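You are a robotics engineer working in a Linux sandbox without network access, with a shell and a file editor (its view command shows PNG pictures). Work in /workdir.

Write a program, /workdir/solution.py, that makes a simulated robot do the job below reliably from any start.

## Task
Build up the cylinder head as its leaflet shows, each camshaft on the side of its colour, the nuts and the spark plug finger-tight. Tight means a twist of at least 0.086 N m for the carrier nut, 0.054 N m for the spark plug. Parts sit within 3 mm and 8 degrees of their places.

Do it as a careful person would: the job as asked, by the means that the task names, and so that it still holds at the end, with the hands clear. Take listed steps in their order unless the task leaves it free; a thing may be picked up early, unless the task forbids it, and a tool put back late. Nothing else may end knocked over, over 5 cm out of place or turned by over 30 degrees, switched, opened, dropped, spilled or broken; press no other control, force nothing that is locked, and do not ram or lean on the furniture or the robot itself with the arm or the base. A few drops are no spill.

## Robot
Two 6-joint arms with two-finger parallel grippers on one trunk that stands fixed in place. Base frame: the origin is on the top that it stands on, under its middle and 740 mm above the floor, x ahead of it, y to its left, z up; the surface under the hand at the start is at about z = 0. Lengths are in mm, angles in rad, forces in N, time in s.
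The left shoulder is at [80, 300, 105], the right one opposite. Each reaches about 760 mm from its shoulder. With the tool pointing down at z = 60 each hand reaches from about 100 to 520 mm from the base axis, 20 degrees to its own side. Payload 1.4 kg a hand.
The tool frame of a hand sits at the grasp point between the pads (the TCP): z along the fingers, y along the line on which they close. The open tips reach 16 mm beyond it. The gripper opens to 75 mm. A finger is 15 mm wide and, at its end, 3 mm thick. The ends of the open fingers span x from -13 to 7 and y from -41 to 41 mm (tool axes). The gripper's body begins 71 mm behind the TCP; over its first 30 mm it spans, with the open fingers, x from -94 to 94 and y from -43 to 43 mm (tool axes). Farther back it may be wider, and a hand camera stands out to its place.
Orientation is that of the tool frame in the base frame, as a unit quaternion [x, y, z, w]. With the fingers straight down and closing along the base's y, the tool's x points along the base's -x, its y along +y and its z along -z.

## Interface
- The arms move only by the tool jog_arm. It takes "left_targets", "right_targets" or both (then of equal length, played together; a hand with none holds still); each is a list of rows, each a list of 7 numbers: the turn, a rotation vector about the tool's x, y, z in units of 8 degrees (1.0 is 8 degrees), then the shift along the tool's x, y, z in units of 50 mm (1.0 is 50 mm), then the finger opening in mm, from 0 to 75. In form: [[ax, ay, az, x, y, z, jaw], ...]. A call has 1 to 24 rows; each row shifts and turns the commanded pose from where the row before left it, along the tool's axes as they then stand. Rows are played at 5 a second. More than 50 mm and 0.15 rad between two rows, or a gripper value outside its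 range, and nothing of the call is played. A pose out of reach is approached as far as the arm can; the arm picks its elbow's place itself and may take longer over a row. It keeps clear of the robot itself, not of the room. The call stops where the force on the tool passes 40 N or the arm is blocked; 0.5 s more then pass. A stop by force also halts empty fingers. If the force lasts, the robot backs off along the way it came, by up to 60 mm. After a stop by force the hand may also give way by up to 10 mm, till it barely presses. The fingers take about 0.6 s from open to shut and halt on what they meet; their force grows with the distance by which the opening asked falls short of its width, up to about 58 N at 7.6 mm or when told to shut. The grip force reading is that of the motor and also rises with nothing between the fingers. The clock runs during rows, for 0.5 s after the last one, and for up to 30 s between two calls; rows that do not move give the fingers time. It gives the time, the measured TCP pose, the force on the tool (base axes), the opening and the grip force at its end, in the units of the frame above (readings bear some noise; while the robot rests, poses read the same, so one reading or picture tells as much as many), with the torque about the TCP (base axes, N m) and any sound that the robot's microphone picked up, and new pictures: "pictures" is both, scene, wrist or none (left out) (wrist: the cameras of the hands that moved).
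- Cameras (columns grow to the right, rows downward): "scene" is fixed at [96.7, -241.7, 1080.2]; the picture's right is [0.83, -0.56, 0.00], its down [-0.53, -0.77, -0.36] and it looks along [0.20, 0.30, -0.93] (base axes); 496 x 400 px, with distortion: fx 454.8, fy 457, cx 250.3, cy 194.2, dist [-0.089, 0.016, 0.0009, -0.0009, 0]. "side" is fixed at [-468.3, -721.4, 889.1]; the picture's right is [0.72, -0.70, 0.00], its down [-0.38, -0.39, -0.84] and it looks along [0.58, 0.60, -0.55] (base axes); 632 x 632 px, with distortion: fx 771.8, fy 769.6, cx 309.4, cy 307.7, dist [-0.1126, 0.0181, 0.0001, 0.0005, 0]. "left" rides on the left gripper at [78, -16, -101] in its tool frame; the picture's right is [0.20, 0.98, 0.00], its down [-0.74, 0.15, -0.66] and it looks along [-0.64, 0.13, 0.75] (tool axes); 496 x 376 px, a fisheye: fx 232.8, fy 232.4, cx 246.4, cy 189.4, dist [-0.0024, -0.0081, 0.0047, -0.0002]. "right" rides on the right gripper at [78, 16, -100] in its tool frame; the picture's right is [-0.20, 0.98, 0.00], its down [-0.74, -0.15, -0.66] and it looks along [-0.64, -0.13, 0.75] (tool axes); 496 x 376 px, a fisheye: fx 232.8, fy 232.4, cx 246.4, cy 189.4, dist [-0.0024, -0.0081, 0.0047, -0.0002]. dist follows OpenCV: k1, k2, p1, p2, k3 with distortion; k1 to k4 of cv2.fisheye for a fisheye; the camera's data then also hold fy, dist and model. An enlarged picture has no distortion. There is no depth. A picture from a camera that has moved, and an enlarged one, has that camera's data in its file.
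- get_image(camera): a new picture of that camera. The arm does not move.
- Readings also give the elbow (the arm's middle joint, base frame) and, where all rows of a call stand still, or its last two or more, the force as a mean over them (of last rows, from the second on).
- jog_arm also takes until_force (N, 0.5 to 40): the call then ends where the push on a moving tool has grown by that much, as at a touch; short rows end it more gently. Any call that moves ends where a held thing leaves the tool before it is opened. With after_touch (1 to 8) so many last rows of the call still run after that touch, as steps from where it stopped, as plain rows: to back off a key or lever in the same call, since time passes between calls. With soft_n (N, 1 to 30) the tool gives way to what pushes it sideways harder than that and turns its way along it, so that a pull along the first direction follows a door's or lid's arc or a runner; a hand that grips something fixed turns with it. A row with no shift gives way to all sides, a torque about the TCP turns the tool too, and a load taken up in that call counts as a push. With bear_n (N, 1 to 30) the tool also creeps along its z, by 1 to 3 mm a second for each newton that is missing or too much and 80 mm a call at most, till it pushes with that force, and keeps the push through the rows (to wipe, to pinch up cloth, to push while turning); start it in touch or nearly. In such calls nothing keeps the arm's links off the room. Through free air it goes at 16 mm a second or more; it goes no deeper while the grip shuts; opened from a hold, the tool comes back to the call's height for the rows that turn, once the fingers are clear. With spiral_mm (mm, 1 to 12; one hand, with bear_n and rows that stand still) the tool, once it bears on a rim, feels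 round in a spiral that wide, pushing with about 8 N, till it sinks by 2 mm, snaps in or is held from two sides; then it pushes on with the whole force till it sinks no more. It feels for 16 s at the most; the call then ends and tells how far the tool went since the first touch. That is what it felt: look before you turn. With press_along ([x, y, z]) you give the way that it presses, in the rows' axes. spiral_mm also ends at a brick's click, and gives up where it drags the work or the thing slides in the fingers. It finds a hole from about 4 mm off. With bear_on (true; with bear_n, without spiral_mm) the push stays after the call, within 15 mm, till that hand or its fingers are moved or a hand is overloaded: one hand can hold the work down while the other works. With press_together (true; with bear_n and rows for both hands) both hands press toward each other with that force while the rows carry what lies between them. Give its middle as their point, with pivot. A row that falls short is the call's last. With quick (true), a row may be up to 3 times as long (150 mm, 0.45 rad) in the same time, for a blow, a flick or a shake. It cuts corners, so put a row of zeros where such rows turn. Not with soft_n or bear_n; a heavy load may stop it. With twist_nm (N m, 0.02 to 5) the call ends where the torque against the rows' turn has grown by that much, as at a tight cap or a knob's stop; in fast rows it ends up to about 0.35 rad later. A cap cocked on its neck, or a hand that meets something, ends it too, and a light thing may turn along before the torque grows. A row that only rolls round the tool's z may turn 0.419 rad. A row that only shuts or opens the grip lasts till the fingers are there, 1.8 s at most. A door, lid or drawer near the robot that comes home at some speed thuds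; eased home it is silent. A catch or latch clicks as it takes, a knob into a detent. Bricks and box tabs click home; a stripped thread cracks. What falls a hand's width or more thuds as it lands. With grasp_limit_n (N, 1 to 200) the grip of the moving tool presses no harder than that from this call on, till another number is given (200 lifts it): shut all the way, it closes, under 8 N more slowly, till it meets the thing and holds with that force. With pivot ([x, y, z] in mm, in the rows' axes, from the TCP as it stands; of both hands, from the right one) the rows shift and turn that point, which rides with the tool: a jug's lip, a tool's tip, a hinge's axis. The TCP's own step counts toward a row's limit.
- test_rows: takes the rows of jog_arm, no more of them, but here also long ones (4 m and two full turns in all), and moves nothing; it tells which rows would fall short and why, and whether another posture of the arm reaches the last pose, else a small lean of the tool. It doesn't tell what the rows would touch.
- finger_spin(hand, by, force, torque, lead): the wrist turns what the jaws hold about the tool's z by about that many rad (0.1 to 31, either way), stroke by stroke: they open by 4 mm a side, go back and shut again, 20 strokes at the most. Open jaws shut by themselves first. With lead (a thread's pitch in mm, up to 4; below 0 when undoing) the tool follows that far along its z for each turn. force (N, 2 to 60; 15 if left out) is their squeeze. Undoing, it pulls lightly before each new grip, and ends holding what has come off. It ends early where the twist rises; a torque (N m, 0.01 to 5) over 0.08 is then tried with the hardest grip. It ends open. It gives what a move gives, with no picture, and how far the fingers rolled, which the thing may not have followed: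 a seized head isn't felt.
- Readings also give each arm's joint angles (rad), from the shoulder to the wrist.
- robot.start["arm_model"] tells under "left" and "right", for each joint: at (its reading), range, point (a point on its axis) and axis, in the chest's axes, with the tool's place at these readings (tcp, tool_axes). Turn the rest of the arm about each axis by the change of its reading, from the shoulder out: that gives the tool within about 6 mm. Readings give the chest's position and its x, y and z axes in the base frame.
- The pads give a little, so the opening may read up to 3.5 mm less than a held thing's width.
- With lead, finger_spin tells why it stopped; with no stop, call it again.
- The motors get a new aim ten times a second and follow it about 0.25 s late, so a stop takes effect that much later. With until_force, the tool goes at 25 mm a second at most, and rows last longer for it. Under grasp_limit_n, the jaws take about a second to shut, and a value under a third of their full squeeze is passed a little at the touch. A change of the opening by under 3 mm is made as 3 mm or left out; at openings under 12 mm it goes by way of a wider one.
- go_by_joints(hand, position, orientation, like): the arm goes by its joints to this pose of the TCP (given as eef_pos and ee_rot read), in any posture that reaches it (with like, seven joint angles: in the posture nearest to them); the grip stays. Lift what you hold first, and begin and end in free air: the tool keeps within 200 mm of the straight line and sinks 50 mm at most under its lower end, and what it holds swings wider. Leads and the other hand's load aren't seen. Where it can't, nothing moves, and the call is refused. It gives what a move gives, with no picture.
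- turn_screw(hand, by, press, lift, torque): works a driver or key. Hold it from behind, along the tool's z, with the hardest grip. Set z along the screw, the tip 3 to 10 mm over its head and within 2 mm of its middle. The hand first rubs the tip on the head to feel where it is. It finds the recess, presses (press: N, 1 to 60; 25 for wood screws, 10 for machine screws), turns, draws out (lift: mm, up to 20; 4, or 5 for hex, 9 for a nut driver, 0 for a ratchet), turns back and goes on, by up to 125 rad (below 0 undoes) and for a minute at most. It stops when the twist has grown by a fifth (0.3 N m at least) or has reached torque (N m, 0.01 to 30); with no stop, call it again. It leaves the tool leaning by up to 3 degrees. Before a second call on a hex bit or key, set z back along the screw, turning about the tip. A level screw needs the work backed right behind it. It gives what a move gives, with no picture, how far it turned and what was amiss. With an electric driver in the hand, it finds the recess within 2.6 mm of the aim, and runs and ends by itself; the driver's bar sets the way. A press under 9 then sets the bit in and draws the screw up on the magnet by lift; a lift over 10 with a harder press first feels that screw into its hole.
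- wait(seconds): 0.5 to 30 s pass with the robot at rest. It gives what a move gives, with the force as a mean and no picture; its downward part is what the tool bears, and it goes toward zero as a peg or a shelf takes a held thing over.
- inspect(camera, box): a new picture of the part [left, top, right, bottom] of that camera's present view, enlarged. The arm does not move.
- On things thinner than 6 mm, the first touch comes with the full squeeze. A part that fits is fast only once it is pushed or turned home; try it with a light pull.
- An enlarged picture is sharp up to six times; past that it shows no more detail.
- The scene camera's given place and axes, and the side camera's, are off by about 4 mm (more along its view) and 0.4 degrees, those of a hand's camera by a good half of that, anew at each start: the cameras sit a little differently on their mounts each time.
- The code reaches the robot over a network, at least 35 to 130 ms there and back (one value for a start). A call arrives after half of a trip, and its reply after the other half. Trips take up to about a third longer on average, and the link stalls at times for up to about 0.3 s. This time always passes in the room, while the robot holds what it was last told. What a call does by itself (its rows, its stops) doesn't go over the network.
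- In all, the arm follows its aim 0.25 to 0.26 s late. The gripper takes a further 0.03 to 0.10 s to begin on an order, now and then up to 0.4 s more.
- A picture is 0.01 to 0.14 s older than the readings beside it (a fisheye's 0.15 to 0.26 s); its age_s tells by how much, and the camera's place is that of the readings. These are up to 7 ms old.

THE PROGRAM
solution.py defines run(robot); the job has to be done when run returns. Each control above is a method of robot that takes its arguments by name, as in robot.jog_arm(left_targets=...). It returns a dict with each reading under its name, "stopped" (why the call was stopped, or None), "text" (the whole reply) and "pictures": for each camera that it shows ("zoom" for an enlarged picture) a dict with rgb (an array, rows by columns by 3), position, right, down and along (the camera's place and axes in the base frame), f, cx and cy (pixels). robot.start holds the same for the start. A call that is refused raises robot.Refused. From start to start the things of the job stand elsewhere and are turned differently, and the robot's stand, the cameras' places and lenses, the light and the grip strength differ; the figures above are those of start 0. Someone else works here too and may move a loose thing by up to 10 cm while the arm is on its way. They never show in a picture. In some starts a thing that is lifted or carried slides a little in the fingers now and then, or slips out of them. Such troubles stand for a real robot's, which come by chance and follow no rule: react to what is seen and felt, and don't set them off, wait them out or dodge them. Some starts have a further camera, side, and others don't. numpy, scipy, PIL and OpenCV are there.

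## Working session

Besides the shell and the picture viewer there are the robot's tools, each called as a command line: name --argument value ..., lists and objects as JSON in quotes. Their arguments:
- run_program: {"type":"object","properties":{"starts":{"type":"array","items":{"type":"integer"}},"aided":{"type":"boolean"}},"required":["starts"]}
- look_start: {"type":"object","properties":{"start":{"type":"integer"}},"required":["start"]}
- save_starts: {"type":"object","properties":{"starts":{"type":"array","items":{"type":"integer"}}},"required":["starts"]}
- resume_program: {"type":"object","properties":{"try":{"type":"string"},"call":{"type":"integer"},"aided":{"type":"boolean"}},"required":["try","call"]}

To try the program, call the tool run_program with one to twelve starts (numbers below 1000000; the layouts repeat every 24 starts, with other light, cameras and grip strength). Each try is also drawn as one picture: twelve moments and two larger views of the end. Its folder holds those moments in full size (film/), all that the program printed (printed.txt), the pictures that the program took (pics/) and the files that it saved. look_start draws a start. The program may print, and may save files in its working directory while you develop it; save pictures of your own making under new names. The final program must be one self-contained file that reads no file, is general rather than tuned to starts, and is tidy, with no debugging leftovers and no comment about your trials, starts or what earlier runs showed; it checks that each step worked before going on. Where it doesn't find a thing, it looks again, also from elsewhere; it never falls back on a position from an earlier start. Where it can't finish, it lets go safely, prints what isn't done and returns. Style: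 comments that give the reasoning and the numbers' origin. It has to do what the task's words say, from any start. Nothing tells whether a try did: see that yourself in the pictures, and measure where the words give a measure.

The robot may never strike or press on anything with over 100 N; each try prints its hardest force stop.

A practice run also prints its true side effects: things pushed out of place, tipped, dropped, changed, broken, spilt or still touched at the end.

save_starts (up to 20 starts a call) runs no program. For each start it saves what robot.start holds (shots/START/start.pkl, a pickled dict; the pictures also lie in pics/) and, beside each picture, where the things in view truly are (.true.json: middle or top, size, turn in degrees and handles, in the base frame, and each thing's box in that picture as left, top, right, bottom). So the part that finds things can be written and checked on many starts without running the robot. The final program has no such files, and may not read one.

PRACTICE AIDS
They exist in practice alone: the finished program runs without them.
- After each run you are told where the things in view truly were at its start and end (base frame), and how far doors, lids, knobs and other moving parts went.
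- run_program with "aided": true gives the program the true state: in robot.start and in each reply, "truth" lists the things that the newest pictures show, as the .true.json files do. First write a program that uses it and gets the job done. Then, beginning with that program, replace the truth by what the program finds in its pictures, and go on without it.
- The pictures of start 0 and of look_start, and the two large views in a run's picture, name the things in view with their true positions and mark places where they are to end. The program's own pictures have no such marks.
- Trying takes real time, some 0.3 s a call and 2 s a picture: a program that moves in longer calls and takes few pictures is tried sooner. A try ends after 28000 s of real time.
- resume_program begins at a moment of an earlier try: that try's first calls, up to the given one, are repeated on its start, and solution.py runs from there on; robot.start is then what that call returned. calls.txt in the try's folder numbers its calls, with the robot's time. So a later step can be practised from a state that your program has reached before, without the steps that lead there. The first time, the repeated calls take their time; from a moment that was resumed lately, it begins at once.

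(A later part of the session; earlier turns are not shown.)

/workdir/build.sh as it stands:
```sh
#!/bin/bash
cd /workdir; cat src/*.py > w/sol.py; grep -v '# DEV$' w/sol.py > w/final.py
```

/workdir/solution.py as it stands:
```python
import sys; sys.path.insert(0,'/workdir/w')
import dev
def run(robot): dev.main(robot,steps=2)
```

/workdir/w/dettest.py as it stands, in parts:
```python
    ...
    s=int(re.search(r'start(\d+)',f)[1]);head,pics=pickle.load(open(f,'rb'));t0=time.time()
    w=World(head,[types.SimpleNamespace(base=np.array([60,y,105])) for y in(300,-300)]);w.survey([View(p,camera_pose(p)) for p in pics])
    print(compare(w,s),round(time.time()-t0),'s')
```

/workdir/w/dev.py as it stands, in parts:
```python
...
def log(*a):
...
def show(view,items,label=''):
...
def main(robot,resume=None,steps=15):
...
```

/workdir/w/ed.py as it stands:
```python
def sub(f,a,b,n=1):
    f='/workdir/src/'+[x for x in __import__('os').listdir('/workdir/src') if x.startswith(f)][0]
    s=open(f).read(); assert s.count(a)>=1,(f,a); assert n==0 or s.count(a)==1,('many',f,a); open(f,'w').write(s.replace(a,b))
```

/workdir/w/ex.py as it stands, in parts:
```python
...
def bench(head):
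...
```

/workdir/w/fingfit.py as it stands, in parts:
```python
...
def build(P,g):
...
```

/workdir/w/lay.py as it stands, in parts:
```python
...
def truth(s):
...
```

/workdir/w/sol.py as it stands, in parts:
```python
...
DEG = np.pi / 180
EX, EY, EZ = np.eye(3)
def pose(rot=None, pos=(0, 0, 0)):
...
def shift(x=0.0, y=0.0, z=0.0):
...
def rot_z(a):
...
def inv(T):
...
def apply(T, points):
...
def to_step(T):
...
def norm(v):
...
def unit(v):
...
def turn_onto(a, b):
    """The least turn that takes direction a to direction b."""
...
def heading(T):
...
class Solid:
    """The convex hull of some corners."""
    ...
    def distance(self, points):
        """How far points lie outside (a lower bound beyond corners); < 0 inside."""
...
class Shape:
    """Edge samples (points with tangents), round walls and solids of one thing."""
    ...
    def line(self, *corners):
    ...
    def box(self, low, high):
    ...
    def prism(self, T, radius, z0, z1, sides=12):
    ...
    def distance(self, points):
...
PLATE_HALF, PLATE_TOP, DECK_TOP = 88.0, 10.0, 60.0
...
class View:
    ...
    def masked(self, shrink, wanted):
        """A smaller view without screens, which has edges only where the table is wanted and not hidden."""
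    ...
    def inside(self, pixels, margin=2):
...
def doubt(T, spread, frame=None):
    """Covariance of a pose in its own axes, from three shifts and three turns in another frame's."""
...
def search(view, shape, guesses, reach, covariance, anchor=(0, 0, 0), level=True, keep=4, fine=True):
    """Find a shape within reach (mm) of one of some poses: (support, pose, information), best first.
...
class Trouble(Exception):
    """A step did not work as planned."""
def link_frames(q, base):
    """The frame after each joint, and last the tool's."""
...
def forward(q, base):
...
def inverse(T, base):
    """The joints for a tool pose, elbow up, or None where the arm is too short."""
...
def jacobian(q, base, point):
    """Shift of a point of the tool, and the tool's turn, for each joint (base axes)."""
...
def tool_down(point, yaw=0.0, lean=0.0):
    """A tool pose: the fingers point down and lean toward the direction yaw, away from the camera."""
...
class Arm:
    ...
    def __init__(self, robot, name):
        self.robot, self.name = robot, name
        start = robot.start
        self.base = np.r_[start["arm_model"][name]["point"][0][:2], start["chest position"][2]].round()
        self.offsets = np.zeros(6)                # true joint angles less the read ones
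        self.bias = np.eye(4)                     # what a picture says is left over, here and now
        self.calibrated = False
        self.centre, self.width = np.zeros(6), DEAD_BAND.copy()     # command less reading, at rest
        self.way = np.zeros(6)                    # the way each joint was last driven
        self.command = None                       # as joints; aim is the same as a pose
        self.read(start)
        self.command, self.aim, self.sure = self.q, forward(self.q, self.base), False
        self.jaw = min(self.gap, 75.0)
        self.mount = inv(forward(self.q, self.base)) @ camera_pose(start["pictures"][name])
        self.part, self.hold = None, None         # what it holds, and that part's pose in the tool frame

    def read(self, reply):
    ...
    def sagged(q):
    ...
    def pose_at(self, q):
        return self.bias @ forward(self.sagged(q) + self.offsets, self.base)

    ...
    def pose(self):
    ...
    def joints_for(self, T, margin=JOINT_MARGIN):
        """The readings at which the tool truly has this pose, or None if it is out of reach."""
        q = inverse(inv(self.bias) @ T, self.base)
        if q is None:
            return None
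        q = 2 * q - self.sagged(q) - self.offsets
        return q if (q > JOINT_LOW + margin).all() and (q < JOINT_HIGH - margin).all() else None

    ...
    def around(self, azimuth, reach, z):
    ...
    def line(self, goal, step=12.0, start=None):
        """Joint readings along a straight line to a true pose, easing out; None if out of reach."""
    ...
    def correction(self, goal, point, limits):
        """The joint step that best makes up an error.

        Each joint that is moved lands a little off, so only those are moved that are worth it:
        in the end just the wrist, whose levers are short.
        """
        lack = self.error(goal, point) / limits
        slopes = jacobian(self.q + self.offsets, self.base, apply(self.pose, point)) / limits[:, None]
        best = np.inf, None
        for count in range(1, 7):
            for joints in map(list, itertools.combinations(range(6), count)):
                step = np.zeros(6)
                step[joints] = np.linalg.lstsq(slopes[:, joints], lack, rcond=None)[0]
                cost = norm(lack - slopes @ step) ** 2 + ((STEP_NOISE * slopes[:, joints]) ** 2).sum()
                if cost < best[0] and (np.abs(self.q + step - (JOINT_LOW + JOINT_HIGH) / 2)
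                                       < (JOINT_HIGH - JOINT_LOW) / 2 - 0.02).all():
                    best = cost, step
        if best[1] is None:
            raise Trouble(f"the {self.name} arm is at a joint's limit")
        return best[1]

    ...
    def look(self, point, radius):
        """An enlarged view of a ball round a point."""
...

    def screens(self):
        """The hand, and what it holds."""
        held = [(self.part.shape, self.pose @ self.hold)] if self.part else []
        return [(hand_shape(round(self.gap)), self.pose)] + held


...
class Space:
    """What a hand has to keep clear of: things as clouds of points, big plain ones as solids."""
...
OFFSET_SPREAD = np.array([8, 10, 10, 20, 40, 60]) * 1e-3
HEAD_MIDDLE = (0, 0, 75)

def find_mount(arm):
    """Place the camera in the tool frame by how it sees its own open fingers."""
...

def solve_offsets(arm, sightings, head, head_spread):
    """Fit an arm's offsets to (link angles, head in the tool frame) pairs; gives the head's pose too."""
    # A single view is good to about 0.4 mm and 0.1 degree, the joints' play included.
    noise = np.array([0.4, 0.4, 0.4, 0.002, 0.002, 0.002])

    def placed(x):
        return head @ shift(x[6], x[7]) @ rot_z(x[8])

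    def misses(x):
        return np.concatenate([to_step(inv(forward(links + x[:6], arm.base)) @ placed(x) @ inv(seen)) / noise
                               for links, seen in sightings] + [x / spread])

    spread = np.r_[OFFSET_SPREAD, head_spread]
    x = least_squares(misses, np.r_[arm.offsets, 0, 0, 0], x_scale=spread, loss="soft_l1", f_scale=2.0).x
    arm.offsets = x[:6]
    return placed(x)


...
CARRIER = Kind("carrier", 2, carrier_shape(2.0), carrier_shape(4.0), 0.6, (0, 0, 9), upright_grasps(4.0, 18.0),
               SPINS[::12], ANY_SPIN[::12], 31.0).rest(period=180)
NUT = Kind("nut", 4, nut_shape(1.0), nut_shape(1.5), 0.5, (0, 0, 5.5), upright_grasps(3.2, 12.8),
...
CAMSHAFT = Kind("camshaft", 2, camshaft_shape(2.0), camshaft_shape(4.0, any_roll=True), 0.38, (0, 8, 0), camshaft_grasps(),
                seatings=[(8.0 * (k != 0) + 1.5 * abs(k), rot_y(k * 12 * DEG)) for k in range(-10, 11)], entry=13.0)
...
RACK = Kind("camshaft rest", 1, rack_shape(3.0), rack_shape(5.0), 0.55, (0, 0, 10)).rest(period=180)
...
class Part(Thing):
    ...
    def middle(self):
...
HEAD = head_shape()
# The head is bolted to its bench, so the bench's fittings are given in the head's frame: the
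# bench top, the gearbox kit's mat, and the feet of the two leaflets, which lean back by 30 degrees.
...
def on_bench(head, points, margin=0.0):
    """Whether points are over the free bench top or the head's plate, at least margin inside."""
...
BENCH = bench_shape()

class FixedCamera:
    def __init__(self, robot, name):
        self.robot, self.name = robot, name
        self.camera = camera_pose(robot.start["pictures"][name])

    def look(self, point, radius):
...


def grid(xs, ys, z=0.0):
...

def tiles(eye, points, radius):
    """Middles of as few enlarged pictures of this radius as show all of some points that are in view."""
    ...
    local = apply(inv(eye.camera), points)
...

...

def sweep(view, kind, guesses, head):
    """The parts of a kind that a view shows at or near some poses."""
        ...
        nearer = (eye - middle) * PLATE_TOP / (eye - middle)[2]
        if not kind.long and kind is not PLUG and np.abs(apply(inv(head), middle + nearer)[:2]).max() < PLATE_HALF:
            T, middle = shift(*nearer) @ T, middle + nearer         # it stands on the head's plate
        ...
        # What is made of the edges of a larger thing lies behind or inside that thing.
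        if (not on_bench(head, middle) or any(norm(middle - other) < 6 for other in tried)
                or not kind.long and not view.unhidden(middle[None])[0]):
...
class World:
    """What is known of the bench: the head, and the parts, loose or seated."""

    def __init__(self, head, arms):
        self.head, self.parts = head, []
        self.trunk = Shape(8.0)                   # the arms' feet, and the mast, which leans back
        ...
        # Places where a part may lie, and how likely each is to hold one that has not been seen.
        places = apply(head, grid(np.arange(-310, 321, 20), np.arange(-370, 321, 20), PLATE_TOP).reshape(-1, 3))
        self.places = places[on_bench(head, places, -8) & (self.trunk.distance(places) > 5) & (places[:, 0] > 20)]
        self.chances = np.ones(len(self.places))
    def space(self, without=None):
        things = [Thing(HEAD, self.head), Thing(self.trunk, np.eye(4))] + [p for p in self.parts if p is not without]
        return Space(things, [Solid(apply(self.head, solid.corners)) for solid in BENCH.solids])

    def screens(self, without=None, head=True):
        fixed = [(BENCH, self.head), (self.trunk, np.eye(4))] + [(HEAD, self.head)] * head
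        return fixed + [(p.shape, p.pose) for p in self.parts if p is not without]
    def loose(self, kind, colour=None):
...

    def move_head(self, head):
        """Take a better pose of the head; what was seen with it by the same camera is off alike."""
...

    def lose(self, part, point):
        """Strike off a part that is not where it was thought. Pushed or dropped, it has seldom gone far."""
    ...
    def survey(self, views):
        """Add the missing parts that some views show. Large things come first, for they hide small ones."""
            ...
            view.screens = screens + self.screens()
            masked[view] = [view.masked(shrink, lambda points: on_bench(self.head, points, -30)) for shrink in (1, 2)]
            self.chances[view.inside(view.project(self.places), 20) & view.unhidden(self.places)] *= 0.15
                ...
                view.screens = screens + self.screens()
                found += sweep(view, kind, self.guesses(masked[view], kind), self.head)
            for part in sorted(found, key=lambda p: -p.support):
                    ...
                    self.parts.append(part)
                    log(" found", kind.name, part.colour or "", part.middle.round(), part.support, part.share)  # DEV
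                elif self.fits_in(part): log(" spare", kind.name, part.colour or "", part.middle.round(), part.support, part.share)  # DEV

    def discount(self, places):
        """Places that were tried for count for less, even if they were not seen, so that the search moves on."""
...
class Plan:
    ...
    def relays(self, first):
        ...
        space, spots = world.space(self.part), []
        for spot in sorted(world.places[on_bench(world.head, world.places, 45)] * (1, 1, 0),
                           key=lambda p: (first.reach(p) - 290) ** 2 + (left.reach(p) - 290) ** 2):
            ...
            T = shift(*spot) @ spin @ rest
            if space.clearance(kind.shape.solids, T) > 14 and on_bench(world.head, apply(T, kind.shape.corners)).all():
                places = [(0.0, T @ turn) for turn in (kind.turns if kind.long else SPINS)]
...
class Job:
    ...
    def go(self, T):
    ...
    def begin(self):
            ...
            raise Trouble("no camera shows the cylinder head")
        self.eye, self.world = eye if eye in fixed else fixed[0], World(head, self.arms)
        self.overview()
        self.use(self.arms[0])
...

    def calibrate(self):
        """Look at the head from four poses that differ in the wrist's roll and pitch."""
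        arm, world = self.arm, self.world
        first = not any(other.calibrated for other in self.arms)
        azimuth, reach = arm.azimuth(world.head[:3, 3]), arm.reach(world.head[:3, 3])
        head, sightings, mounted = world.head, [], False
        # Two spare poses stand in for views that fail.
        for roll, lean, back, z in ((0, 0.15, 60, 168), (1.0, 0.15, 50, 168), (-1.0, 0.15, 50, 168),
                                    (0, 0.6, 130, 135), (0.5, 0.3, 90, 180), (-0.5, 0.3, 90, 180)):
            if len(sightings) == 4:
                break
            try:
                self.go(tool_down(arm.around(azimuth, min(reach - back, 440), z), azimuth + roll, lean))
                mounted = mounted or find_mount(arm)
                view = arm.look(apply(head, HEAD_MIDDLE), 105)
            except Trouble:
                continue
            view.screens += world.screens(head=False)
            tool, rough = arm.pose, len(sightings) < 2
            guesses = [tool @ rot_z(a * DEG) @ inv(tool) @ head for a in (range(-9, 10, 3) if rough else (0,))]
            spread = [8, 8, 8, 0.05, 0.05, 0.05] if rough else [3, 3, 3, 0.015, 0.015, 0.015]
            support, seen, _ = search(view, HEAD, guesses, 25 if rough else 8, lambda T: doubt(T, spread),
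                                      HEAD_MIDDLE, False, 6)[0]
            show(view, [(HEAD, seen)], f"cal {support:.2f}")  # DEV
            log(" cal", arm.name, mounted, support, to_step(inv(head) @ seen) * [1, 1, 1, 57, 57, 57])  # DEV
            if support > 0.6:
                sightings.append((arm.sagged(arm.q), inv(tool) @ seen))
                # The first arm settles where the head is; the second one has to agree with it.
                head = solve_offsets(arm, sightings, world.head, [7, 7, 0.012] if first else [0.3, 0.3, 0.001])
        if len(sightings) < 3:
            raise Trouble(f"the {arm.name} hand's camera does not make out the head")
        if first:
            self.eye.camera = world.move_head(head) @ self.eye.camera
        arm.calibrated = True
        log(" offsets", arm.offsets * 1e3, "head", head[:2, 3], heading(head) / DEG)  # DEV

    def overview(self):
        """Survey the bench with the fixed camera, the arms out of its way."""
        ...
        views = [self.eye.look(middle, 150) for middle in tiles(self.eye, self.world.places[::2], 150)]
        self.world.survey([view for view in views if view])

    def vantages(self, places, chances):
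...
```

```bash
cd /workdir; ls runs | tail -8; cat runs/026_start8/log.txt | cut -c1-200 | head -70; ls runs/026_start8 runs/026_start8/dbg; head -40 runs/026_start8/calls.txt | cut -c1-150
```

```text
024_start8
025_start17
025_start18
025_start22
025_start7
026_start0
026_start12
026_start8
10 head scene 0.85 [363.3 378.6] 0.08 0.38
20  found camshaft blue [416. 596. 19.] 0.54 0.97
20  found camshaft rest  [364. 573. 10.] 0.74 0.67
20  found carrier  [382. 228. 9.] 0.84 1.00
20  found carrier  [160. 182. 9.] 0.80 0.88
20  found plug stand  [481. 176. 12.] 0.68 1.00
20  found spark plug  [483. 140. 47.] 0.74 0.70
20  found tappet  [483. 638. 11.] 0.92 1.00
20  found tappet  [247. 384. 11.] 0.82 1.00
20  found tappet  [529. 569. 11.] 0.79 0.96
20  found nut  [242. 282. 5.] 0.70 1.00
20  found nut  [532. 147. 6.] 0.65 1.00
20  found nut  [564. 97. 5.] 0.63 1.00
20  found nut  [421. 139. 6.] 0.63 1.00
20  found dowel brass [266. 134. 12.] 0.86 1.00
25  cal left True 0.87 [11.4 6.8 3.6 -1.3 -3.2 5.9]
28  cal left True 0.88 [1.1 -0.7 0.2 -0.2 -0.5 -0.1]
31  cal left True 0.88 [-0.4 -0.3 0.2 0. 0.1 -0.1]
34  cal left True 0.73 [0.8 0.8 3. -0. -0.2 0.1]
34  offsets [-1.9 -6.5 12.5 44.1 -23.2 107.9] head [352.2 386.9] -0.16
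37  look left [444. 459. 10.] 47.97
40  look left [108. 428. 10.] 44.08
40  found tappet  [116. 422. 11.] 0.75 1.00
44  look left [441. 96. 10.] 23.38
47  look left [590. 633. 10.] 19.60
50  look left [618. 81. 10.] 18.85
54  look left [377. 473. 10.] 18.35
54  found dowel brass [402. 483. 12.] 0.69 1.00
58  look left [350. 284. 10.] 13.56
61  look left [108. 168. 10.] 12.17
64  look left [266. 95. 10.] 11.61
67  look left [349. 473. 10.] 10.63
70  look left [377. 284. 10.] 8.08
73  look left [108. 468. 10.] 7.79
73 SNAP clock 172 real 127 cpu 76
73 END FAIL Traceback (most recent call last):
  File "/workdir/w/dev.py", line 65, in main
    import dettest;log('SURVEY',dettest.compare(job.world,number()))
    ^^^^^^^^^^^^^^
  File "/workdir/w/dettest.py", line 4, in <module>
    from lay import truth
  File "/workdir/w/lay.py", line 3, in <module>
    H=pickle.load(open('heads.pkl','rb'))
                  ~~~~^^^^^^^^^^^^^^^^^^
FileNotFoundError: [Errno 2] No such file or directory: 'heads.pkl'

runs/026_start8:
calls.txt
dbg
film
film.png
log.txt
pics
printed.txt
rec.pkl
snap
solution.py
start.pkl

runs/026_start8/dbg:
0025_cal.jpg
0028_cal.jpg
0031_cal.jpg
0034_cal.jpg
0037_find.jpg
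0040_find.jpg
0044_find.jpg
0047_find.jpg
0050_find.jpg
0054_find.jpg
0058_find.jpg
0061_find.jpg
0064_find.jpg
0067_find.jpg
0070_find.jpg
0073_find.jpg
1 2.8 s jog_arm
2 3.6 s go_by_joints
3 8.9 s jog_arm
4 9.8 s jog_arm
5 12.6 s jog_arm
6 13.4 s go_by_joints
7 18.8 s jog_arm
8 19.7 s jog_arm
9 19.8 s get_image
10 19.9 s inspect
11 20.8 s inspect
12 20.9 s inspect
13 20.9 s inspect
14 21.0 s inspect
15 21.1 s inspect
16 21.1 s inspect
17 21.2 s inspect
18 21.3 s inspect
19 21.4 s inspect
20 21.4 s inspect
21 43.5 s jog_arm
22 44.6 s test_rows
23 47.0 s jog_arm
24 47.0 s inspect
25 47.2 s inspect
26 48.1 s test_rows
27 51.3 s jog_arm
28 51.4 s inspect
29 52.3 s test_rows
30 57.1 s jog_arm
31 57.1 s inspect
32 57.7 s test_rows
33 61.9 s jog_arm
34 61.9 s inspect
35 62.8 s test_rows
36 67.0 s jog_arm
37 67.0 s inspect
38 73.1 s test_rows
39 77.8 s jog_arm
40 77.9 s inspect
```

```bash
cd /workdir/w; python -c "
from lay import truth
for t in truth(8):
    print(t['name'],t['centre'],t.get('turn'),t.get('tilt'))
" | head -40; ls ../runs/026_start8/pics | head -30; python mont.py /tmp/m.jpg 2 1.3 ../runs/026_start8/pics/*scene.png ../shots/8/pics/000_side.png
```

```text
blue inlet camshaft [408.0, 583.0, 34.0] None 0
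red exhaust camshaft [142.0, 580.0, 18.0] None 7
bucket tappet [129.0, 415.0, 11.0] None 0
bucket tappet [532.0, 572.0, 11.0] None 0
bucket tappet [486.0, 642.0, 11.0] None 0
bucket tappet [248.0, 385.0, 11.0] None 0
dowel pin [267.0, 134.0, 12.0] None 0
cam carrier [384.0, 229.0, 9.0] None 0
dowel pin [414.0, 477.0, 12.0] None 0
cam carrier [161.0, 182.0, 9.0] None 0
carrier nut [568.0, 97.0, 6.0] None 0
carrier nut [536.0, 148.0, 6.0] None 0
carrier nut [423.0, 139.0, 6.0] None 0
carrier nut [243.0, 283.0, 6.0] None 0
spark plug [487.0, 142.0, 48.0] None 0
gearbox mainshaft [365.0, -200.0, 104.0] None 0
000_left.json
000_left.png
000_right.json
000_right.png
000_scene.json
000_scene.png
000_side.json
000_side.png
011_scene.json
011_scene.png
012_zoom.json
012_zoom.png
013_zoom.json
013_zoom.png
014_zoom.json
014_zoom.png
015_zoom.json
015_zoom.png
016_zoom.json
016_zoom.png
017_zoom.json
017_zoom.png
018_zoom.json
018_zoom.png
019_zoom.json
019_zoom.png
020_zoom.json
020_zoom.png
021_zoom.json
021_zoom.png
```

View /tmp/m.jpg

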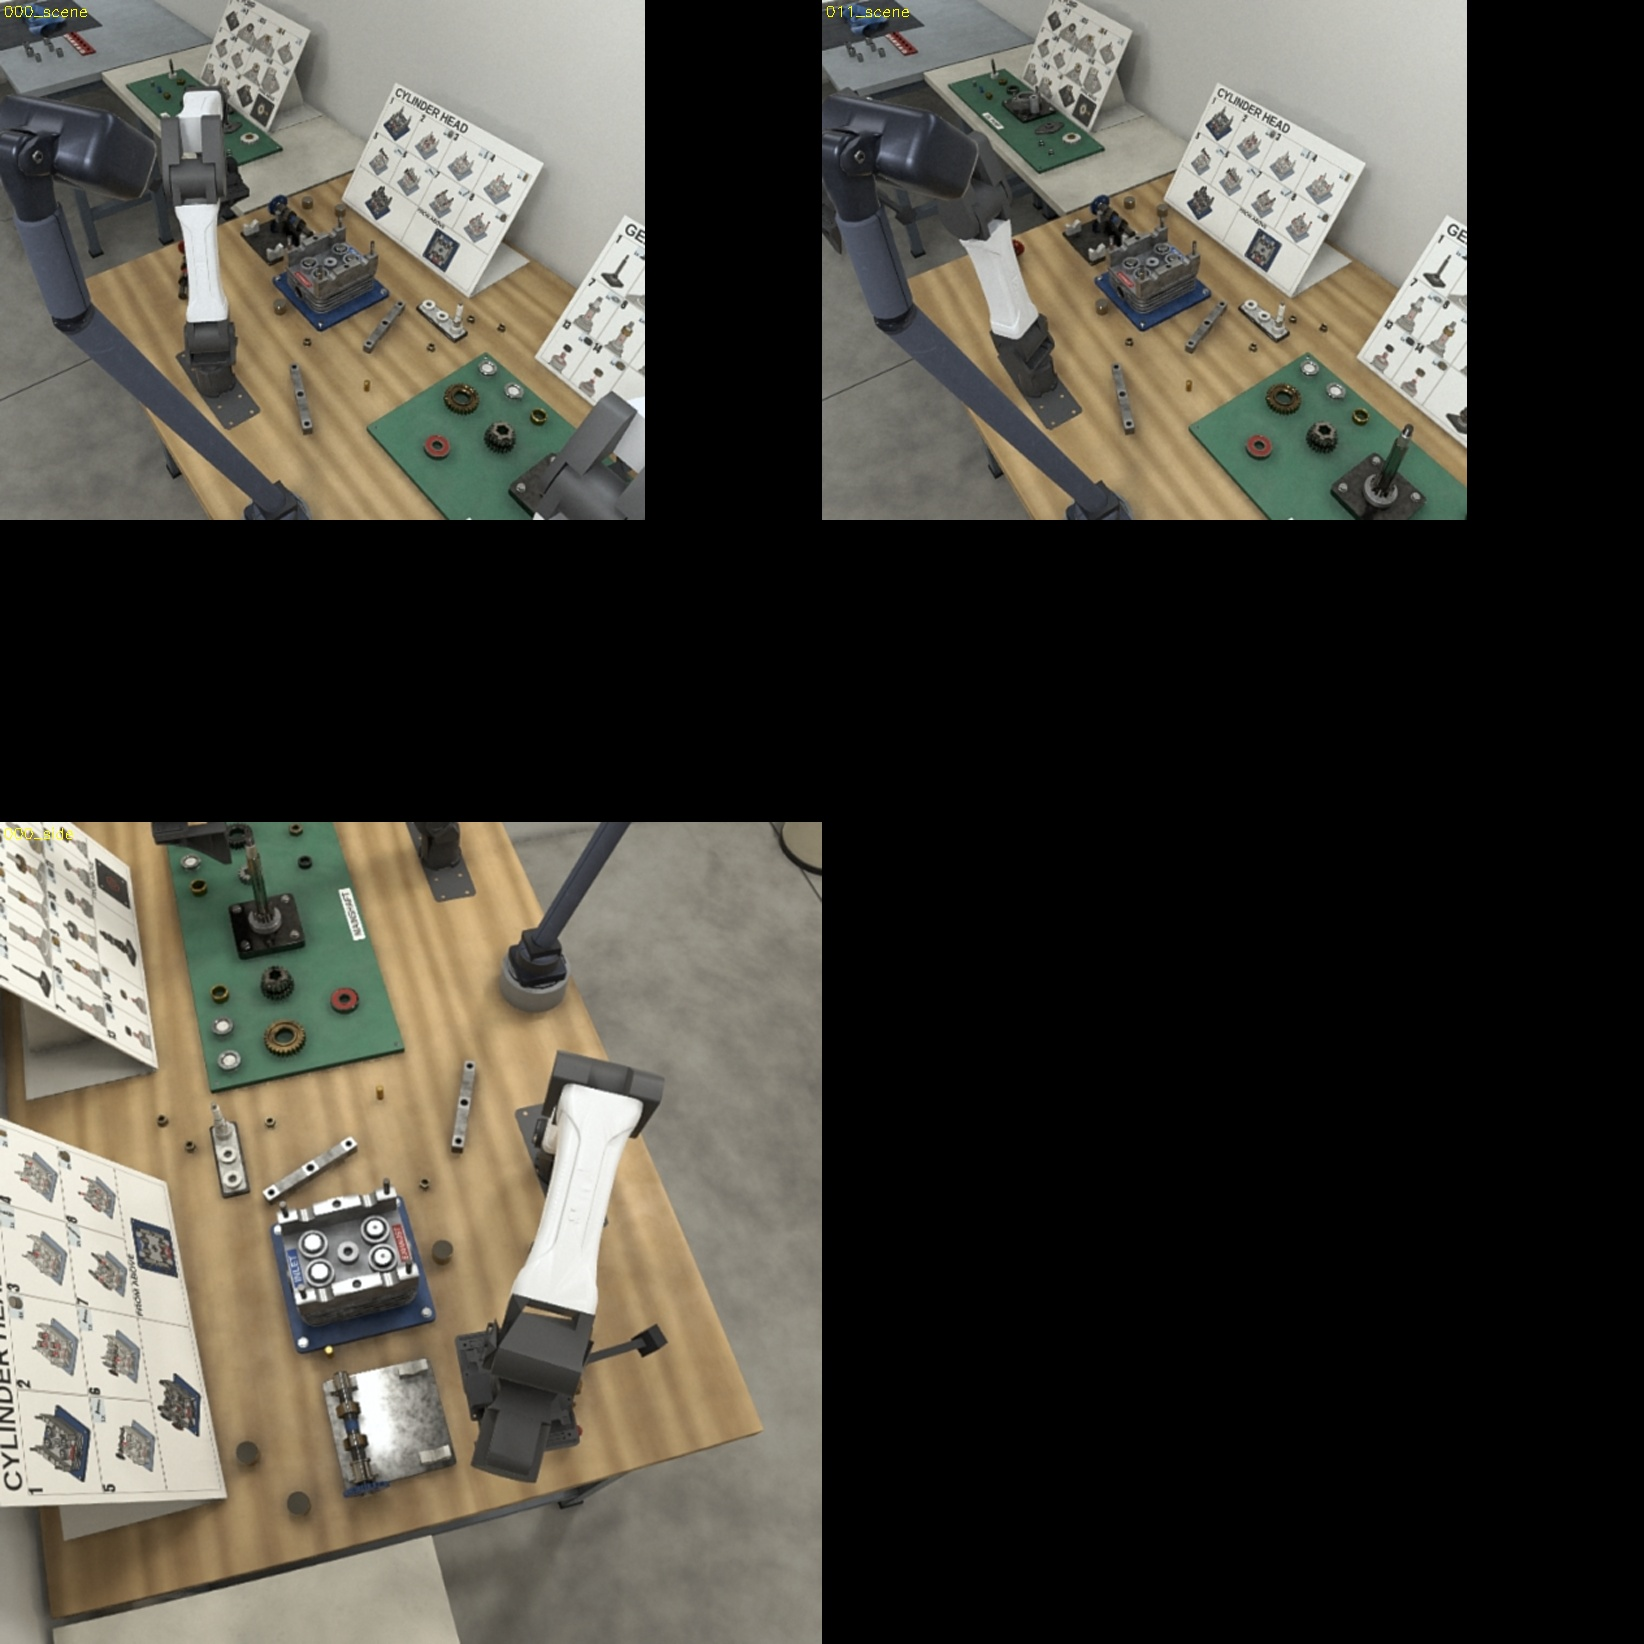

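```bash
cd /workdir/w; cat > /tmp/e.py <<'EOF'
from ed import sub
# ---- bench / leaflet
s=open('/workdir/src/60_survey.py').read()
a=s.index("# The head is bolted to its bench");b=s.index("class FixedCamera")
s=s[:a]+'''# The head is bolted to its bench, so the bench's fittings are given in the head's frame: its
# top, the mat of the gearbox kit beside it, and the foot of that kit's leaflet.
BENCH_LOW, BENCH_HIGH = np.array([-400, -460]), np.array([330, 315])
MAT = (-158, -900), (128, -313)
OTHER_LEAFLET = shift(201, -640), 265


def leaflet_shape(half_width):
    """An A3 card that leans back by 30 degrees on its prop. Origin under the middle of its lower edge."""
    s = Shape(8.0)
    s.line(*[(x, y, z) for x, y, z in ((0, -210, 2), (0, 210, 2), (148.5, 210, 259), (148.5, -210, 259), (0, -210, 2))])
    s.solids.append(Solid([(x, y, z) for y in (-half_width, half_width) for x, z in ((0, 0), (156, 270), (165, 0))]))
    return s


class Bench:
    """The free part of the bench top, and what stands round it."""

    def __init__(self, head, leaflet):
        self.head = head
        # A leaflet that was not made out is taken to fill all the room that there is for it.
        self.leaflets = [(leaflet, 216) if leaflet is not None else (head @ shift(195, 22), 280),
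                         (head @ OTHER_LEAFLET[0], OTHER_LEAFLET[1])]
        mat = Shape(10.0)
        mat.box((*MAT[0], 0), (*MAT[1], 55))
        mat.box((-60, -640, 0), (60, -480, 200))  # the gearbox shaft that stands on it
        self.fittings = [(mat, head)] + [(leaflet_shape(half), T) for T, half in self.leaflets]
        self.blocks = [Solid(apply(T, solid.corners)) for shape, T in self.fittings for solid in shape.solids]

    def free(self, points, margin=0.0):
        """Whether points are over the free bench top or the head's plate, at least margin inside."""
        xy = apply(inv(self.head), points)[..., :2]
        free = np.minimum(xy - BENCH_LOW, BENCH_HIGH - xy).min(axis=-1) > margin
        taken = [(self.head, *MAT), (self.head, (-68, -60), (68, 60))]
        for T, low, high in taken + [(T, (4, -half + 10), (165, half - 10)) for T, half in self.leaflets]:
            xy = apply(inv(T), points)[..., :2]
            free &= np.maximum(low - xy, xy - high).max(axis=-1) > margin
        return free


'''+s[b:]
s=s.replace('''def tiles(eye''','''def spot_leaflet(eye, head):
    """The pose of the head's leaflet, which stands somewhere behind it, or None."""
    view = eye.look(apply(head, (275, 30, 130)), 330)
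    if view is None:
        return None
    guesses = [head @ shift(205, y) @ rot_z(a * DEG) for y in (0, 80) for a in range(-6, 7, 3)]
    support, T, _ = search(view, leaflet_shape(200), guesses, 70,
                           lambda T: doubt(T, [15, 15, 0.1, 0.002, 0.002, 0.05]), (70, 0, 130))[0]
    show(view, [(leaflet_shape(200), T)], "leaflet")  # DEV
    log("leaflet", view.support(leaflet_shape(200), T, 2.0), (inv(head) @ T)[:3, 3], heading(T) / DEG)  # DEV
    return T if view.support(leaflet_shape(200), T, 2.0)[0] > 0.5 else None


def tiles(eye''')
s=s.replace("def sweep(view, kind, guesses, head):","def sweep(view, kind, guesses, bench):")
s=s.replace("np.abs(apply(inv(head), middle + nearer)[:2]).max() < PLATE_HALF:","np.abs(apply(inv(bench.head), middle + nearer)[:2]).max() < PLATE_HALF:")
s=s.replace("(not on_bench(head, middle) or","(not bench.free(middle) or")
open('/workdir/src/60_survey.py','w').write(s)

sub('65','''    def __init__(self, head, arms):
        self.head, self.parts = head, []''','''    def __init__(self, bench, arms):
        self.bench, self.head, self.parts = bench, bench.head, []''')
sub('65','''        places = apply(head, grid(np.arange(-310, 321, 20), np.arange(-370, 321, 20), PLATE_TOP).reshape(-1, 3))
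        self.places = places[on_bench(head, places, -8) & (self.trunk.distance(places) > 5) & (places[:, 0] > 20)]''',
'''        places = grid(np.arange(-300, 321, 20), np.arange(-360, 321, 20), PLATE_TOP + 1).reshape(-1, 3)
        places = apply(self.head, places[HEAD.distance(places) > 0.5])
        self.places = places[bench.free(places, -8) & (self.trunk.distance(places) > 5) & (places[:, 0] > 20)]''')
sub('65','Space(things, [Solid(apply(self.head, solid.corners)) for solid in BENCH.solids])','Space(things, self.bench.blocks)')
sub('65','fixed = [(BENCH, self.head), (self.trunk, np.eye(4))] +','fixed = self.bench.fittings + [(self.trunk, np.eye(4))] +')
s=open('/workdir/src/65_world.py').read()
a=s.index("    def move_head");b=s.index("    def lose(")
s=s[:a]+s[b:]
s=s.replace("on_bench(self.head, points, -30)","self.bench.free(points, -30)").replace("self.guesses(masked[view], kind), self.head)","self.guesses(masked[view], kind), self.bench)")
s=s.replace('''    def discount(''','''    def rest_camshafts(self):
        """From afar a camshaft's height hardly shows; one that seems to lie in the rest's V-blocks does."""
        for part, rack in itertools.product(self.loose(CAMSHAFT), self.loose(RACK)):
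            for turn, x in itertools.product(RACK_TURNS, (-42, 42)):
                T = rack.pose @ turn @ shift(x, 0, 34)
                if not part.tries and norm((T - part.pose)[:2, 3]) < 25 and T[:3, 1] @ part.pose[:3, 1] > 0.97:
                    part.pose = T

    def discount(''')
s=s.replace("RACK_TURNS","SPINS[::12]")
s=s.replace('''part.middle.round(), part.support, part.share)  # DEV

''','''part.middle.round(), part.support, part.share)  # DEV
            self.rest_camshafts()

''')
open('/workdir/src/65_world.py','w').write(s)
sub('70','on_bench(world.head, world.places, 45)','world.bench.free(world.places, 45)')
sub('70','on_bench(world.head, apply(T, kind.shape.corners))','world.bench.free(apply(T, kind.shape.corners))')
# ---- arm
sub('40','''        self.bias = np.eye(4)  ''','''        self.foot = self.base                     # where the arm truly stands
        self.bias = np.eye(4)  ''')
sub('40','forward(self.sagged(q) + self.offsets, self.base)','forward(self.sagged(q) + self.offsets, self.foot)')
sub('40','inverse(inv(self.bias) @ T, self.base)','inverse(inv(self.bias) @ T, self.foot)')
sub('40','jacobian(self.q + self.offsets, self.base, apply(self.pose, point))','jacobian(self.q + self.offsets, self.foot, apply(inv(self.bias) @ self.pose, point))')
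sub('40','''    def screens(self):''','''    def limbs(self):
        """The whole arm, as it stands in a fixed camera's way."""
        s = Shape(10.0)
        joints = [F[:3, 3] for F in link_frames(self.q, self.base)]
        for a, b in zip(joints[1:], joints[2:]):
            if norm(b - a) > 1:
                s.prism(shift(*a) @ turn_onto(EZ, unit(b - a)), 42, -30, norm(b - a) + 30)
        return s, np.eye(4)

    def screens(self):''')
s=open('/workdir/src/50_calibrate.py').read()
a=s.index("def solve_offsets")
s=s[:a]+'''def solve_offsets(arm, sightings, head):
    """Fit an arm's offsets, and its foot's place, to (link angles, head in the tool frame) pairs."""
    # A single view is good to about 0.4 mm and 0.1 degree, the joints' play included.
    noise = np.array([0.4, 0.4, 0.4, 0.002, 0.002, 0.002])
    spread = np.r_[OFFSET_SPREAD, FOOT_SPREAD]

    def misses(x):
        return np.concatenate([to_step(inv(forward(links + x[:6], arm.base + x[6:])) @ head @ inv(seen)) / noise
                               for links, seen in sightings] + [x / spread])

    x = least_squares(misses, np.r_[arm.offsets, arm.foot - arm.base], x_scale=spread, loss="soft_l1", f_scale=2.0).x
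    arm.offsets, arm.foot = x[:6], arm.base + x[6:]
    log("  resid", np.abs(misses(x)[:-9].reshape(-1, 6)).max(axis=0))  # DEV
'''
s=s.replace('''HEAD_MIDDLE =''','''FOOT_SPREAD = np.array([10, 10, 6])               # takes up the fixed camera's error too
HEAD_MIDDLE =''')
open('/workdir/src/50_calibrate.py','w').write(s)
s=open('/workdir/src/80_job.py').read()
a=s.index("    def calibrate");b=s.index("    def overview")
s=s[:a]+'''    def calibrate(self):
        """Look at the head from poses that differ in the wrist's roll and pitch, and in the arm's reach."""
        arm, world, head = self.arm, self.world, self.world.head
        azimuth, reach = arm.azimuth(head[:3, 3]), arm.reach(head[:3, 3])
        sightings, mounted = [], False
        # Two spare poses stand in for views that fail.
        for roll, lean, back, z in ((0, 0.15, 60, 168), (1.2, 0.15, 0, 168), (-1.0, 0.15, 50, 168), (0, 0.6, 130, 135),
                                    (0, -0.1, -10, 200), (0.5, 0.3, 90, 180), (-0.5, 0.3, 90, 180)):
            if len(sightings) == 5:
                break
            try:
                self.go(tool_down(arm.around(azimuth, np.clip(reach - back, 190, 450), z), azimuth + roll, lean))
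                mounted = mounted or find_mount(arm)
                view = arm.look(apply(head, HEAD_MIDDLE), 105)
            except Trouble as e:
                log(" cal failed", str(e))  # DEV
                continue
            view.screens += world.screens(head=False)
            tool, rough = arm.pose, len(sightings) < 2
            guesses = [tool @ rot_z(a * DEG) @ inv(tool) @ head for a in (range(-9, 10, 3) if rough else (0,))]
            spread = [8, 8, 8, 0.05, 0.05, 0.05] if rough else [3, 3, 3, 0.015, 0.015, 0.015]
            support, seen, _ = search(view, HEAD, guesses, 25 if rough else 8, lambda T: doubt(T, spread),
                                      HEAD_MIDDLE, False, 6)[0]
            show(view, [(HEAD, seen)], f"cal {support:.2f}")  # DEV
            log(" cal", arm.name, mounted, support, to_step(inv(head) @ seen) * [1, 1, 1, 57, 57, 57])  # DEV
            if support > 0.6:
                sightings.append((arm.sagged(arm.q), inv(tool) @ seen))
                solve_offsets(arm, sightings, head)
        if len(sightings) < 3:
            raise Trouble(f"the {arm.name} hand's camera does not make out the head")
        arm.calibrated = True
        log(" offsets", arm.offsets * 1e3, "foot", arm.foot - arm.base)  # DEV

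'''+s[b:]
s=s.replace('''        self.eye, self.world = eye if eye in fixed else fixed[0], World(head, self.arms)
''','''        self.eye = eye if eye in fixed else fixed[0]
        self.world = World(Bench(head, spot_leaflet(self.eye, head)), self.arms)
''')
s=s.replace('''        self.world.survey([view for view in views if view])
''','''        for view in filter(None, views):
            view.screens = [arm.limbs() for arm in self.arms]
        self.world.survey(list(filter(None, views)))
''')
open('/workdir/src/80_job.py','w').write(s)
s=open('dettest.py').read()
s=s.replace("w=World(head,","w=World(Bench(head,None),")
open('dettest.py','w').write(s)
EOF
python /tmp/e.py && ../build.sh && grep -n "on_bench\|BENCH\b\|move_head" sol.py; python -c "import dev"; sed -i 's/steps=2/steps=4/' ../solution.py
```

```text
Traceback (most recent call last):
  File "/tmp/e.py", line 1, in <module>
    from ed import sub
ModuleNotFoundError: No module named 'ed'
```

```bash
cd /workdir/w; PYTHONPATH=. python /tmp/e.py && ../build.sh && grep -n "on_bench\|BENCH\b\|move_head" sol.py; python -c "import dev"; sed -i 's/steps=2/steps=4/' ../solution.py; cat > /workdir/w/E <<'EOF'
#!/bin/bash
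# run an edit script from stdin, then rebuild
cd /workdir/w; { echo "from ed import *"; cat; } > /tmp/e.py; PYTHONPATH=. python /tmp/e.py && ../build.sh && python -c "import dev"
EOF
chmod +x E; cat >> ed.py <<'EOF'
def between(f,a,b,new):
    f='/workdir/src/'+[x for x in __import__('os').listdir('/workdir/src') if x.startswith(f)][0]
    s=open(f).read(); assert s.count(a)==1,(a,s.count(a)); i=s.index(a); j=s.index(b,i+1) if b else len(s); open(f,'w').write(s[:i]+new+s[j:])
def stub(args=''): open('/workdir/solution.py','w').write("import sys; sys.path.insert(0,'/workdir/w')\nimport dev\ndef run(robot): dev.main(robot,%s)\n"%args)
EOF
```

```text
(no output)
```

run_program --starts '[0,8]'

```text
start 0: the program ran to its end; ended at 272 s after 180 calls; force stops 0; side effects: none; picture: runs/027_start0/film.png
truly, at the start (base frame, mm): blue inlet camshaft middle [490.0, 107.0, 18.0], turned -109.0 degrees; red exhaust camshaft middle [371.0, 313.0, 34.0], turned -95.0 degrees; bucket tappet middle [577.0, 384.0, 11.0], turned 123.0 degrees; bucket tappet middle [173.0, 110.0, 11.0], turned 6.0 degrees; bucket tappet middle [214.0, 401.0, 11.0], turned 178.0 degrees; bucket tappet middle [278.0, 384.0, 11.0], turned -106.0 degrees; dowel pin middle [321.0, -3.0, 12.0], turned -107.0 degrees; cam carrier middle [637.0, -156.0, 9.0], turned -88.0 degrees; dowel pin middle [255.0, -98.0, 12.0], turned -17.0 degrees; cam carrier middle [162.0, -38.0, 9.0], turned -27.0 degrees; carrier nut middle [162.0, -196.0, 6.0], turned -83.0 degrees; carrier nut middle [248.0, 128.0, 6.0], turned -142.0 degrees; carrier nut middle [407.0, -32.0, 6.0], turned -116.0 degrees; carrier nut middle [202.0, 233.0, 6.0], turned 136.0 degrees; spark plug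 middle [498.0, -82.0, 48.0], turned -101.0 degrees; double sliding gear middle [370.0, -330.0, 29.0], turned -90.0 degrees
truly, at the end (base frame, mm): blue inlet camshaft middle [490.0, 107.0, 18.0], turned -109.0 degrees; red exhaust camshaft middle [371.0, 313.0, 34.0], turned -95.0 degrees; bucket tappet middle [327.0, 149.0, 73.0], turned 33.0 degrees; bucket tappet middle [403.0, 111.0, 73.0], turned 22.0 degrees; bucket tappet middle [327.0, 110.0, 73.0], turned -152.0 degrees; bucket tappet middle [403.0, 149.0, 73.0], turned -151.0 degrees; dowel pin middle [321.0, -3.0, 12.0], turned -107.0 degrees; cam carrier middle [637.0, -156.0, 9.0], turned -88.0 degrees; dowel pin middle [255.0, -98.0, 12.0], turned -17.0 degrees; cam carrier middle [162.0, -38.0, 9.0], turned -27.0 degrees; carrier nut middle [162.0, -196.0, 6.0], turned -83.0 degrees; carrier nut middle [248.0, 128.0, 6.0], turned -142.0 degrees; carrier nut middle [407.0, -32.0, 6.0], turned -116.0 degrees; carrier nut middle [202.0, 233.0, 6.0], turned 136.0 degrees; spark plug middle [498.0, -82.0, 48.0], turned -101.0 degrees; camshaft rest middle [412.0, 302.0, 16.0], turned -95.0 degrees
END ok 4 calls 180 real 149 cpu 41

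start 8: the program ran to its end; ended at 373 s after 266 calls; force stops 0; side effects: none; picture: runs/027_start8/film.png
truly, at the start (base frame, mm): blue inlet camshaft middle [408.0, 583.0, 34.0], turned -91.0 degrees; red exhaust camshaft middle [142.0, 580.0, 18.0], turned -123.0 degrees; bucket tappet middle [129.0, 415.0, 11.0], turned -154.0 degrees; bucket tappet middle [532.0, 572.0, 11.0], turned 158.0 degrees; bucket tappet middle [486.0, 642.0, 11.0], turned 162.0 degrees; bucket tappet middle [248.0, 385.0, 11.0], turned 170.0 degrees; dowel pin middle [267.0, 134.0, 12.0], turned 27.0 degrees; cam carrier middle [384.0, 229.0, 9.0], turned 112.0 degrees; dowel pin middle [414.0, 477.0, 12.0], turned 97.0 degrees; cam carrier middle [161.0, 182.0, 9.0], turned 156.0 degrees; carrier nut middle [568.0, 97.0, 6.0], turned 92.0 degrees; carrier nut middle [536.0, 148.0, 6.0], turned -67.0 degrees; carrier nut middle [423.0, 139.0, 6.0], turned 51.0 degrees; carrier nut middle [243.0, 283.0, 6.0], turned -54.0 degrees; spark plug middle [487.0, 142.0, 48.0], turned -90.0 degrees; gearbox mainshaft middle [365.0, -200.0, 104.0], turned -90.0 degrees
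truly, at the end (base frame, mm): blue inlet camshaft middle [408.0, 583.0, 34.0], turned -91.0 degrees; red exhaust camshaft middle [142.0, 580.0, 18.0], turned -123.0 degrees; bucket tappet middle [327.0, 360.0, 73.0], turned -154.0 degrees; bucket tappet middle [403.0, 399.0, 73.0], turned 173.0 degrees; bucket tappet middle [327.0, 399.0, 73.0], turned -166.0 degrees; bucket tappet middle [403.0, 361.0, 73.0], turned -175.0 degrees; dowel pin middle [267.0, 134.0, 12.0], turned 27.0 degrees; cam carrier middle [384.0, 229.0, 9.0], turned 112.0 degrees; dowel pin middle [414.0, 477.0, 12.0], turned 97.0 degrees; cam carrier middle [161.0, 182.0, 9.0], turned 156.0 degrees; carrier nut middle [568.0, 97.0, 6.0], turned 92.0 degrees; carrier nut middle [536.0, 148.0, 6.0], turned -67.0 degrees; carrier nut middle [423.0, 139.0, 6.0], turned 51.0 degrees; carrier nut middle [243.0, 283.0, 6.0], turned -54.0 degrees; spark plug middle [487.0, 142.0, 48.0], turned -90.0 degrees; camshaft rest middle [366.0, 575.0, 16.0], turned -91.0 degrees
END ok 4 calls 266 real 194 cpu 43
```

```bash
cd /workdir/runs; grep -v "found\|    z" 027_start0/log.txt | cut -c1-170 | head -64; echo; grep  "cal\|offs\|resid\|look\|SURVEY\|TROUBLE\|leaflet\|fetch\|   part" 027_start8/log.txt | cut -c1-170
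```

```text
10 head scene 0.91 [362.9 134.5] 0.30 0.46
11 leaflet (0.8877835925854005, 175) [214.3 -10.8 0. ] 0.63
27  cal left True 0.88 [0.5 -6.2 -1.2 -0.5 0.9 0. ]
27   resid [0. 0. 0. 0. 0.1 0. ]
30  cal left True 0.87 [0.4 -0.1 -0.7 -0.3 -0.1 0. ]
30   resid [0.4 0.6 0.6 1.3 1. 0.3]
33  cal left True 0.88 [-0.4 0.4 0.1 0.2 -0.1 -0.1]
33   resid [0.9 1. 0.6 1.6 1.2 0.5]
36  cal left True 0.80 [1.6 -0.1 0.5 -0.3 0.1 0.3]
36   resid [2.2 1.7 0.6 1.1 1.4 2.6]
39  cal left True 0.89 [-0.2 -0.1 0.2 0.1 0.1 -0.1]
39   resid [2.2 1.9 0.7 1.3 1.4 2.7]
39  offsets [6.3 -11.7 2. 2.4 -14.9 10. ] foot [-4. -0.5 -1.9]
39 SNAP clock 77 real 53 cpu 32
39 SURVEY 0 err [-1.  4.] max 3 [' rest 0.74', 'stand 0.66'] missed []
39 STEP 0 tappet
40  fetch tappet [172. 113. 11.] left grasp 1 0.59 3.67
43    part 0.88 [-0.53 -2.23 0.37] [-0.14 -0.08 -0. ]
45    part 0.90 [-0.12 0.16 0.06] [-0.11 -0.07 -0. ]
47    grasp [0.02 0.15 -0.41] gap 24.80 58.50
49    held 0.89 0.20 24.80 [-1.17 0.38 0.89 0. -1.09 -0. ]
49  deliver seat 2.61 0.00 0.05
52    head 0.84 844 [-0.18 -0.15 -0.44]
53    held 0.80 0.80 24.80 [-0.19 -0.01 0.32 0.07 -0.11 -0.01]
55    head 0.81 339 [0.04 0.19 -0.08]
55    aim [-0.05 -0.42 0.29] [-0.32 -0.3 -0.06]
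65    head 0.83 476 [-0.09 0.14 -0.03]
66    part 0.93 [-0.88 0.83 0.05] [0.27 0.07 -0. ]
66   confirm tappet [0.1 0.07 -0.43] 0.37
66 SNAP clock 112 real 73 cpu 34
66 STEP 1 tappet
67  fetch tappet [275. 388. 11.] left grasp 1 0.61 3.54
71    part 0.85 [-3.06 1.72 -0.59] [0.31 0.07 -0. ]
73    part 0.89 [0.64 -0.98 -0.09] [0.26 -0.02 0. ]
76    grasp [-0.4 0.13 -0.15] gap 25.00 58.00
78    held 0.92 0.53 25.00 [-0.9 0.38 0.82 -0.13 -0.98 0.03]
78  deliver seat 2.77 0.00 0.04
81    head 0.88 857 [0.1 0.38 -0.28]
82    held 0.88 0.89 25.00 [-0.11 0.01 0.23 -0.07 0.04 0.01]
85    head 0.81 367 [-0.31 -0.73 -0.1 ]
85    aim [0.3 0.68 -0.77] [-0.26 -0.05 -0.02]
96    head 0.83 357 [-0.01 0.19 0.03]
96    aim [0.45 -0.57 0.22] [-0.47 -0.16 0.66]
102    head 0.79 357 [0.15 -0.28 0.23]
102    aim [-0.3 0.06 0.82] [-0.28 -0.14 -0.16]
112    head 0.84 418 [-0.06 0.13 -0.16]
113    part 0.92 [-1.2 0.98 -0.26] [-0.28 0.26 0. ]
113   confirm tappet [0.11 0.29 -0.64] 0.13
113 SNAP clock 176 real 101 cpu 36
113 STEP 2 tappet
114  fetch tappet [211. 404. 11.] left grasp 0 0.54 3.47
118    part 0.82 [-3.72 1.41 -0.99] [0. -0.03 0. ]
120    part 0.84 [0.57 -1.01 -0.31] [0.12 0.01 -0. ]
124    grasp [0.27 -0.04 -0.93] gap 25.00 57.60
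126    held 0.97 0.48 25.00 [-0.64 0.41 0.37 -0.18 -0.59 0.02]
126  deliver seat 2.42 0.00 -0.03
130    head 0.88 569 [0.73 0.7 0.14]
131    held 0.91 0.89 25.00 [0.01 -0.07 -0.04 -0.05 -0.11 0.01]
135    head 0.85 323 [0.33 -0.03 -0.03]
135    aim [-0.36 0.05 -0.36] [-0.5 0.03 -0.13]
145    head 0.90 426 [0.38 0.23 -0.17]
146    part 0.91 [-0.68 -1.01 -0.88] [-0. -0.16 -0. ]
146   confirm tappet [0.5 -0.13 -0.6 ] 0.52
146 SNAP clock 222 real 124 cpu 39

11 leaflet (0.920915049051141, 178) [211.6 29.6 0. ] 1.62
26  cal left True 0.83 [11. 6.8 3.3 -1.4 -3.1 5.9]
26   resid [0. 0. 0. 0. 0.2 0.1]
29  cal left True 0.88 [0.4 -0.3 -0.8 -0.1 -0.3 -0.1]
29   resid [0.6 0.5 0.6 1.6 0.9 0.5]
32  cal left True 0.87 [0.5 -0.2 1.1 0. -0.1 -0. ]
32   resid [0.5 0.6 1.6 1.3 1.3 0.6]
35  cal left True 0.73 [1.6 0.6 2.5 -0.1 -0.2 0.1]
35   resid [3.3 1.2 1.1 0.6 1.9 1.1]
38  cal left True 0.88 [0.2 -0.5 -0.3 0.1 -0.1 -0.2]
38   resid [3.7 1.4 1.3 0.3 2.1 1.3]
38  offsets [0.2 -8.3 6.7 52.2 -24. 107.1] foot [12.1 -8.9 -1.7]
41  look left [129. 618. 11.] 51.10
44  look left [119. 421. 11.] 38.47
47  look left [430. 491. 11.] 38.11
47 SURVEY 8 err [-2. -1.] max 3 [' rest 0.76', 'stand 0.70'] missed []
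48  fetch tappet [247. 384. 11.] left grasp 2 1.19 4.32
52    part 0.83 [0.59 -0.37 0.12] [0.05 -0.05 -0. ]
55    part 0.94 [0.62 0.35 -0.05] [0.14 -0.19 0. ]
89    part 0.91 [-1.62 0.22 0.22] [-0.19 0.48 -0. ]
89  fetch tappet [529. 569. 11.] left grasp 2 2.76 5.41
92    part 0.85 [2.7 2.05 0.54] [-0.01 -0.15 -0. ]
99    part 0.93 [-0.51 1.62 -0.13] [-0.05 -0.13 0. ]
122  fetch tappet [223. 478. 11.] left grasp 2 0.76 3.41
125    part 0.80 [-0.13 -0.15 -0.06] [-0.05 -0. -0. ]
127    part 0.85 [0.72 0.08 -0.32] [-0.03 -0.09 -0. ]
159    part 0.85 [-1.24 -1.24 -0.14] [0.23 0.5 -0. ]
160  fetch tappet [127. 412. 11.] left grasp 1 0.70 3.14
164    part 0.82 [0.92 0.27 -0.93] [0.01 0.15 0. ]
166    part 0.86 [0.31 0.38 -0.06] [-0.01 -0. -0. ]
202    part 0.88 [-0.55 -0.49 -0.03] [0.54 0.14 -0. ]
202  fetch tappet [483. 638. 11.] left grasp 2 2.81 5.35
206    part 0.06 [5.9 22.49 0.59] [0. -0. -0.]
206 TROUBLE the tappet is not where it was
210  look left [483. 619. 11.] 52.51
210  fetch tappet [483. 581. 11.] left grasp 2 2.21 4.75
213    part 0.84 [-0.14 -0.25 1.29] [-0.06 -0.13 -0. ]
216    part 0.87 [-0.53 0.83 -0.94] [0.08 -0.09 -0. ]
266    part 0.84 [-0.18 -0.45 -0.23] [-0.03 0.15 -0. ]
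```

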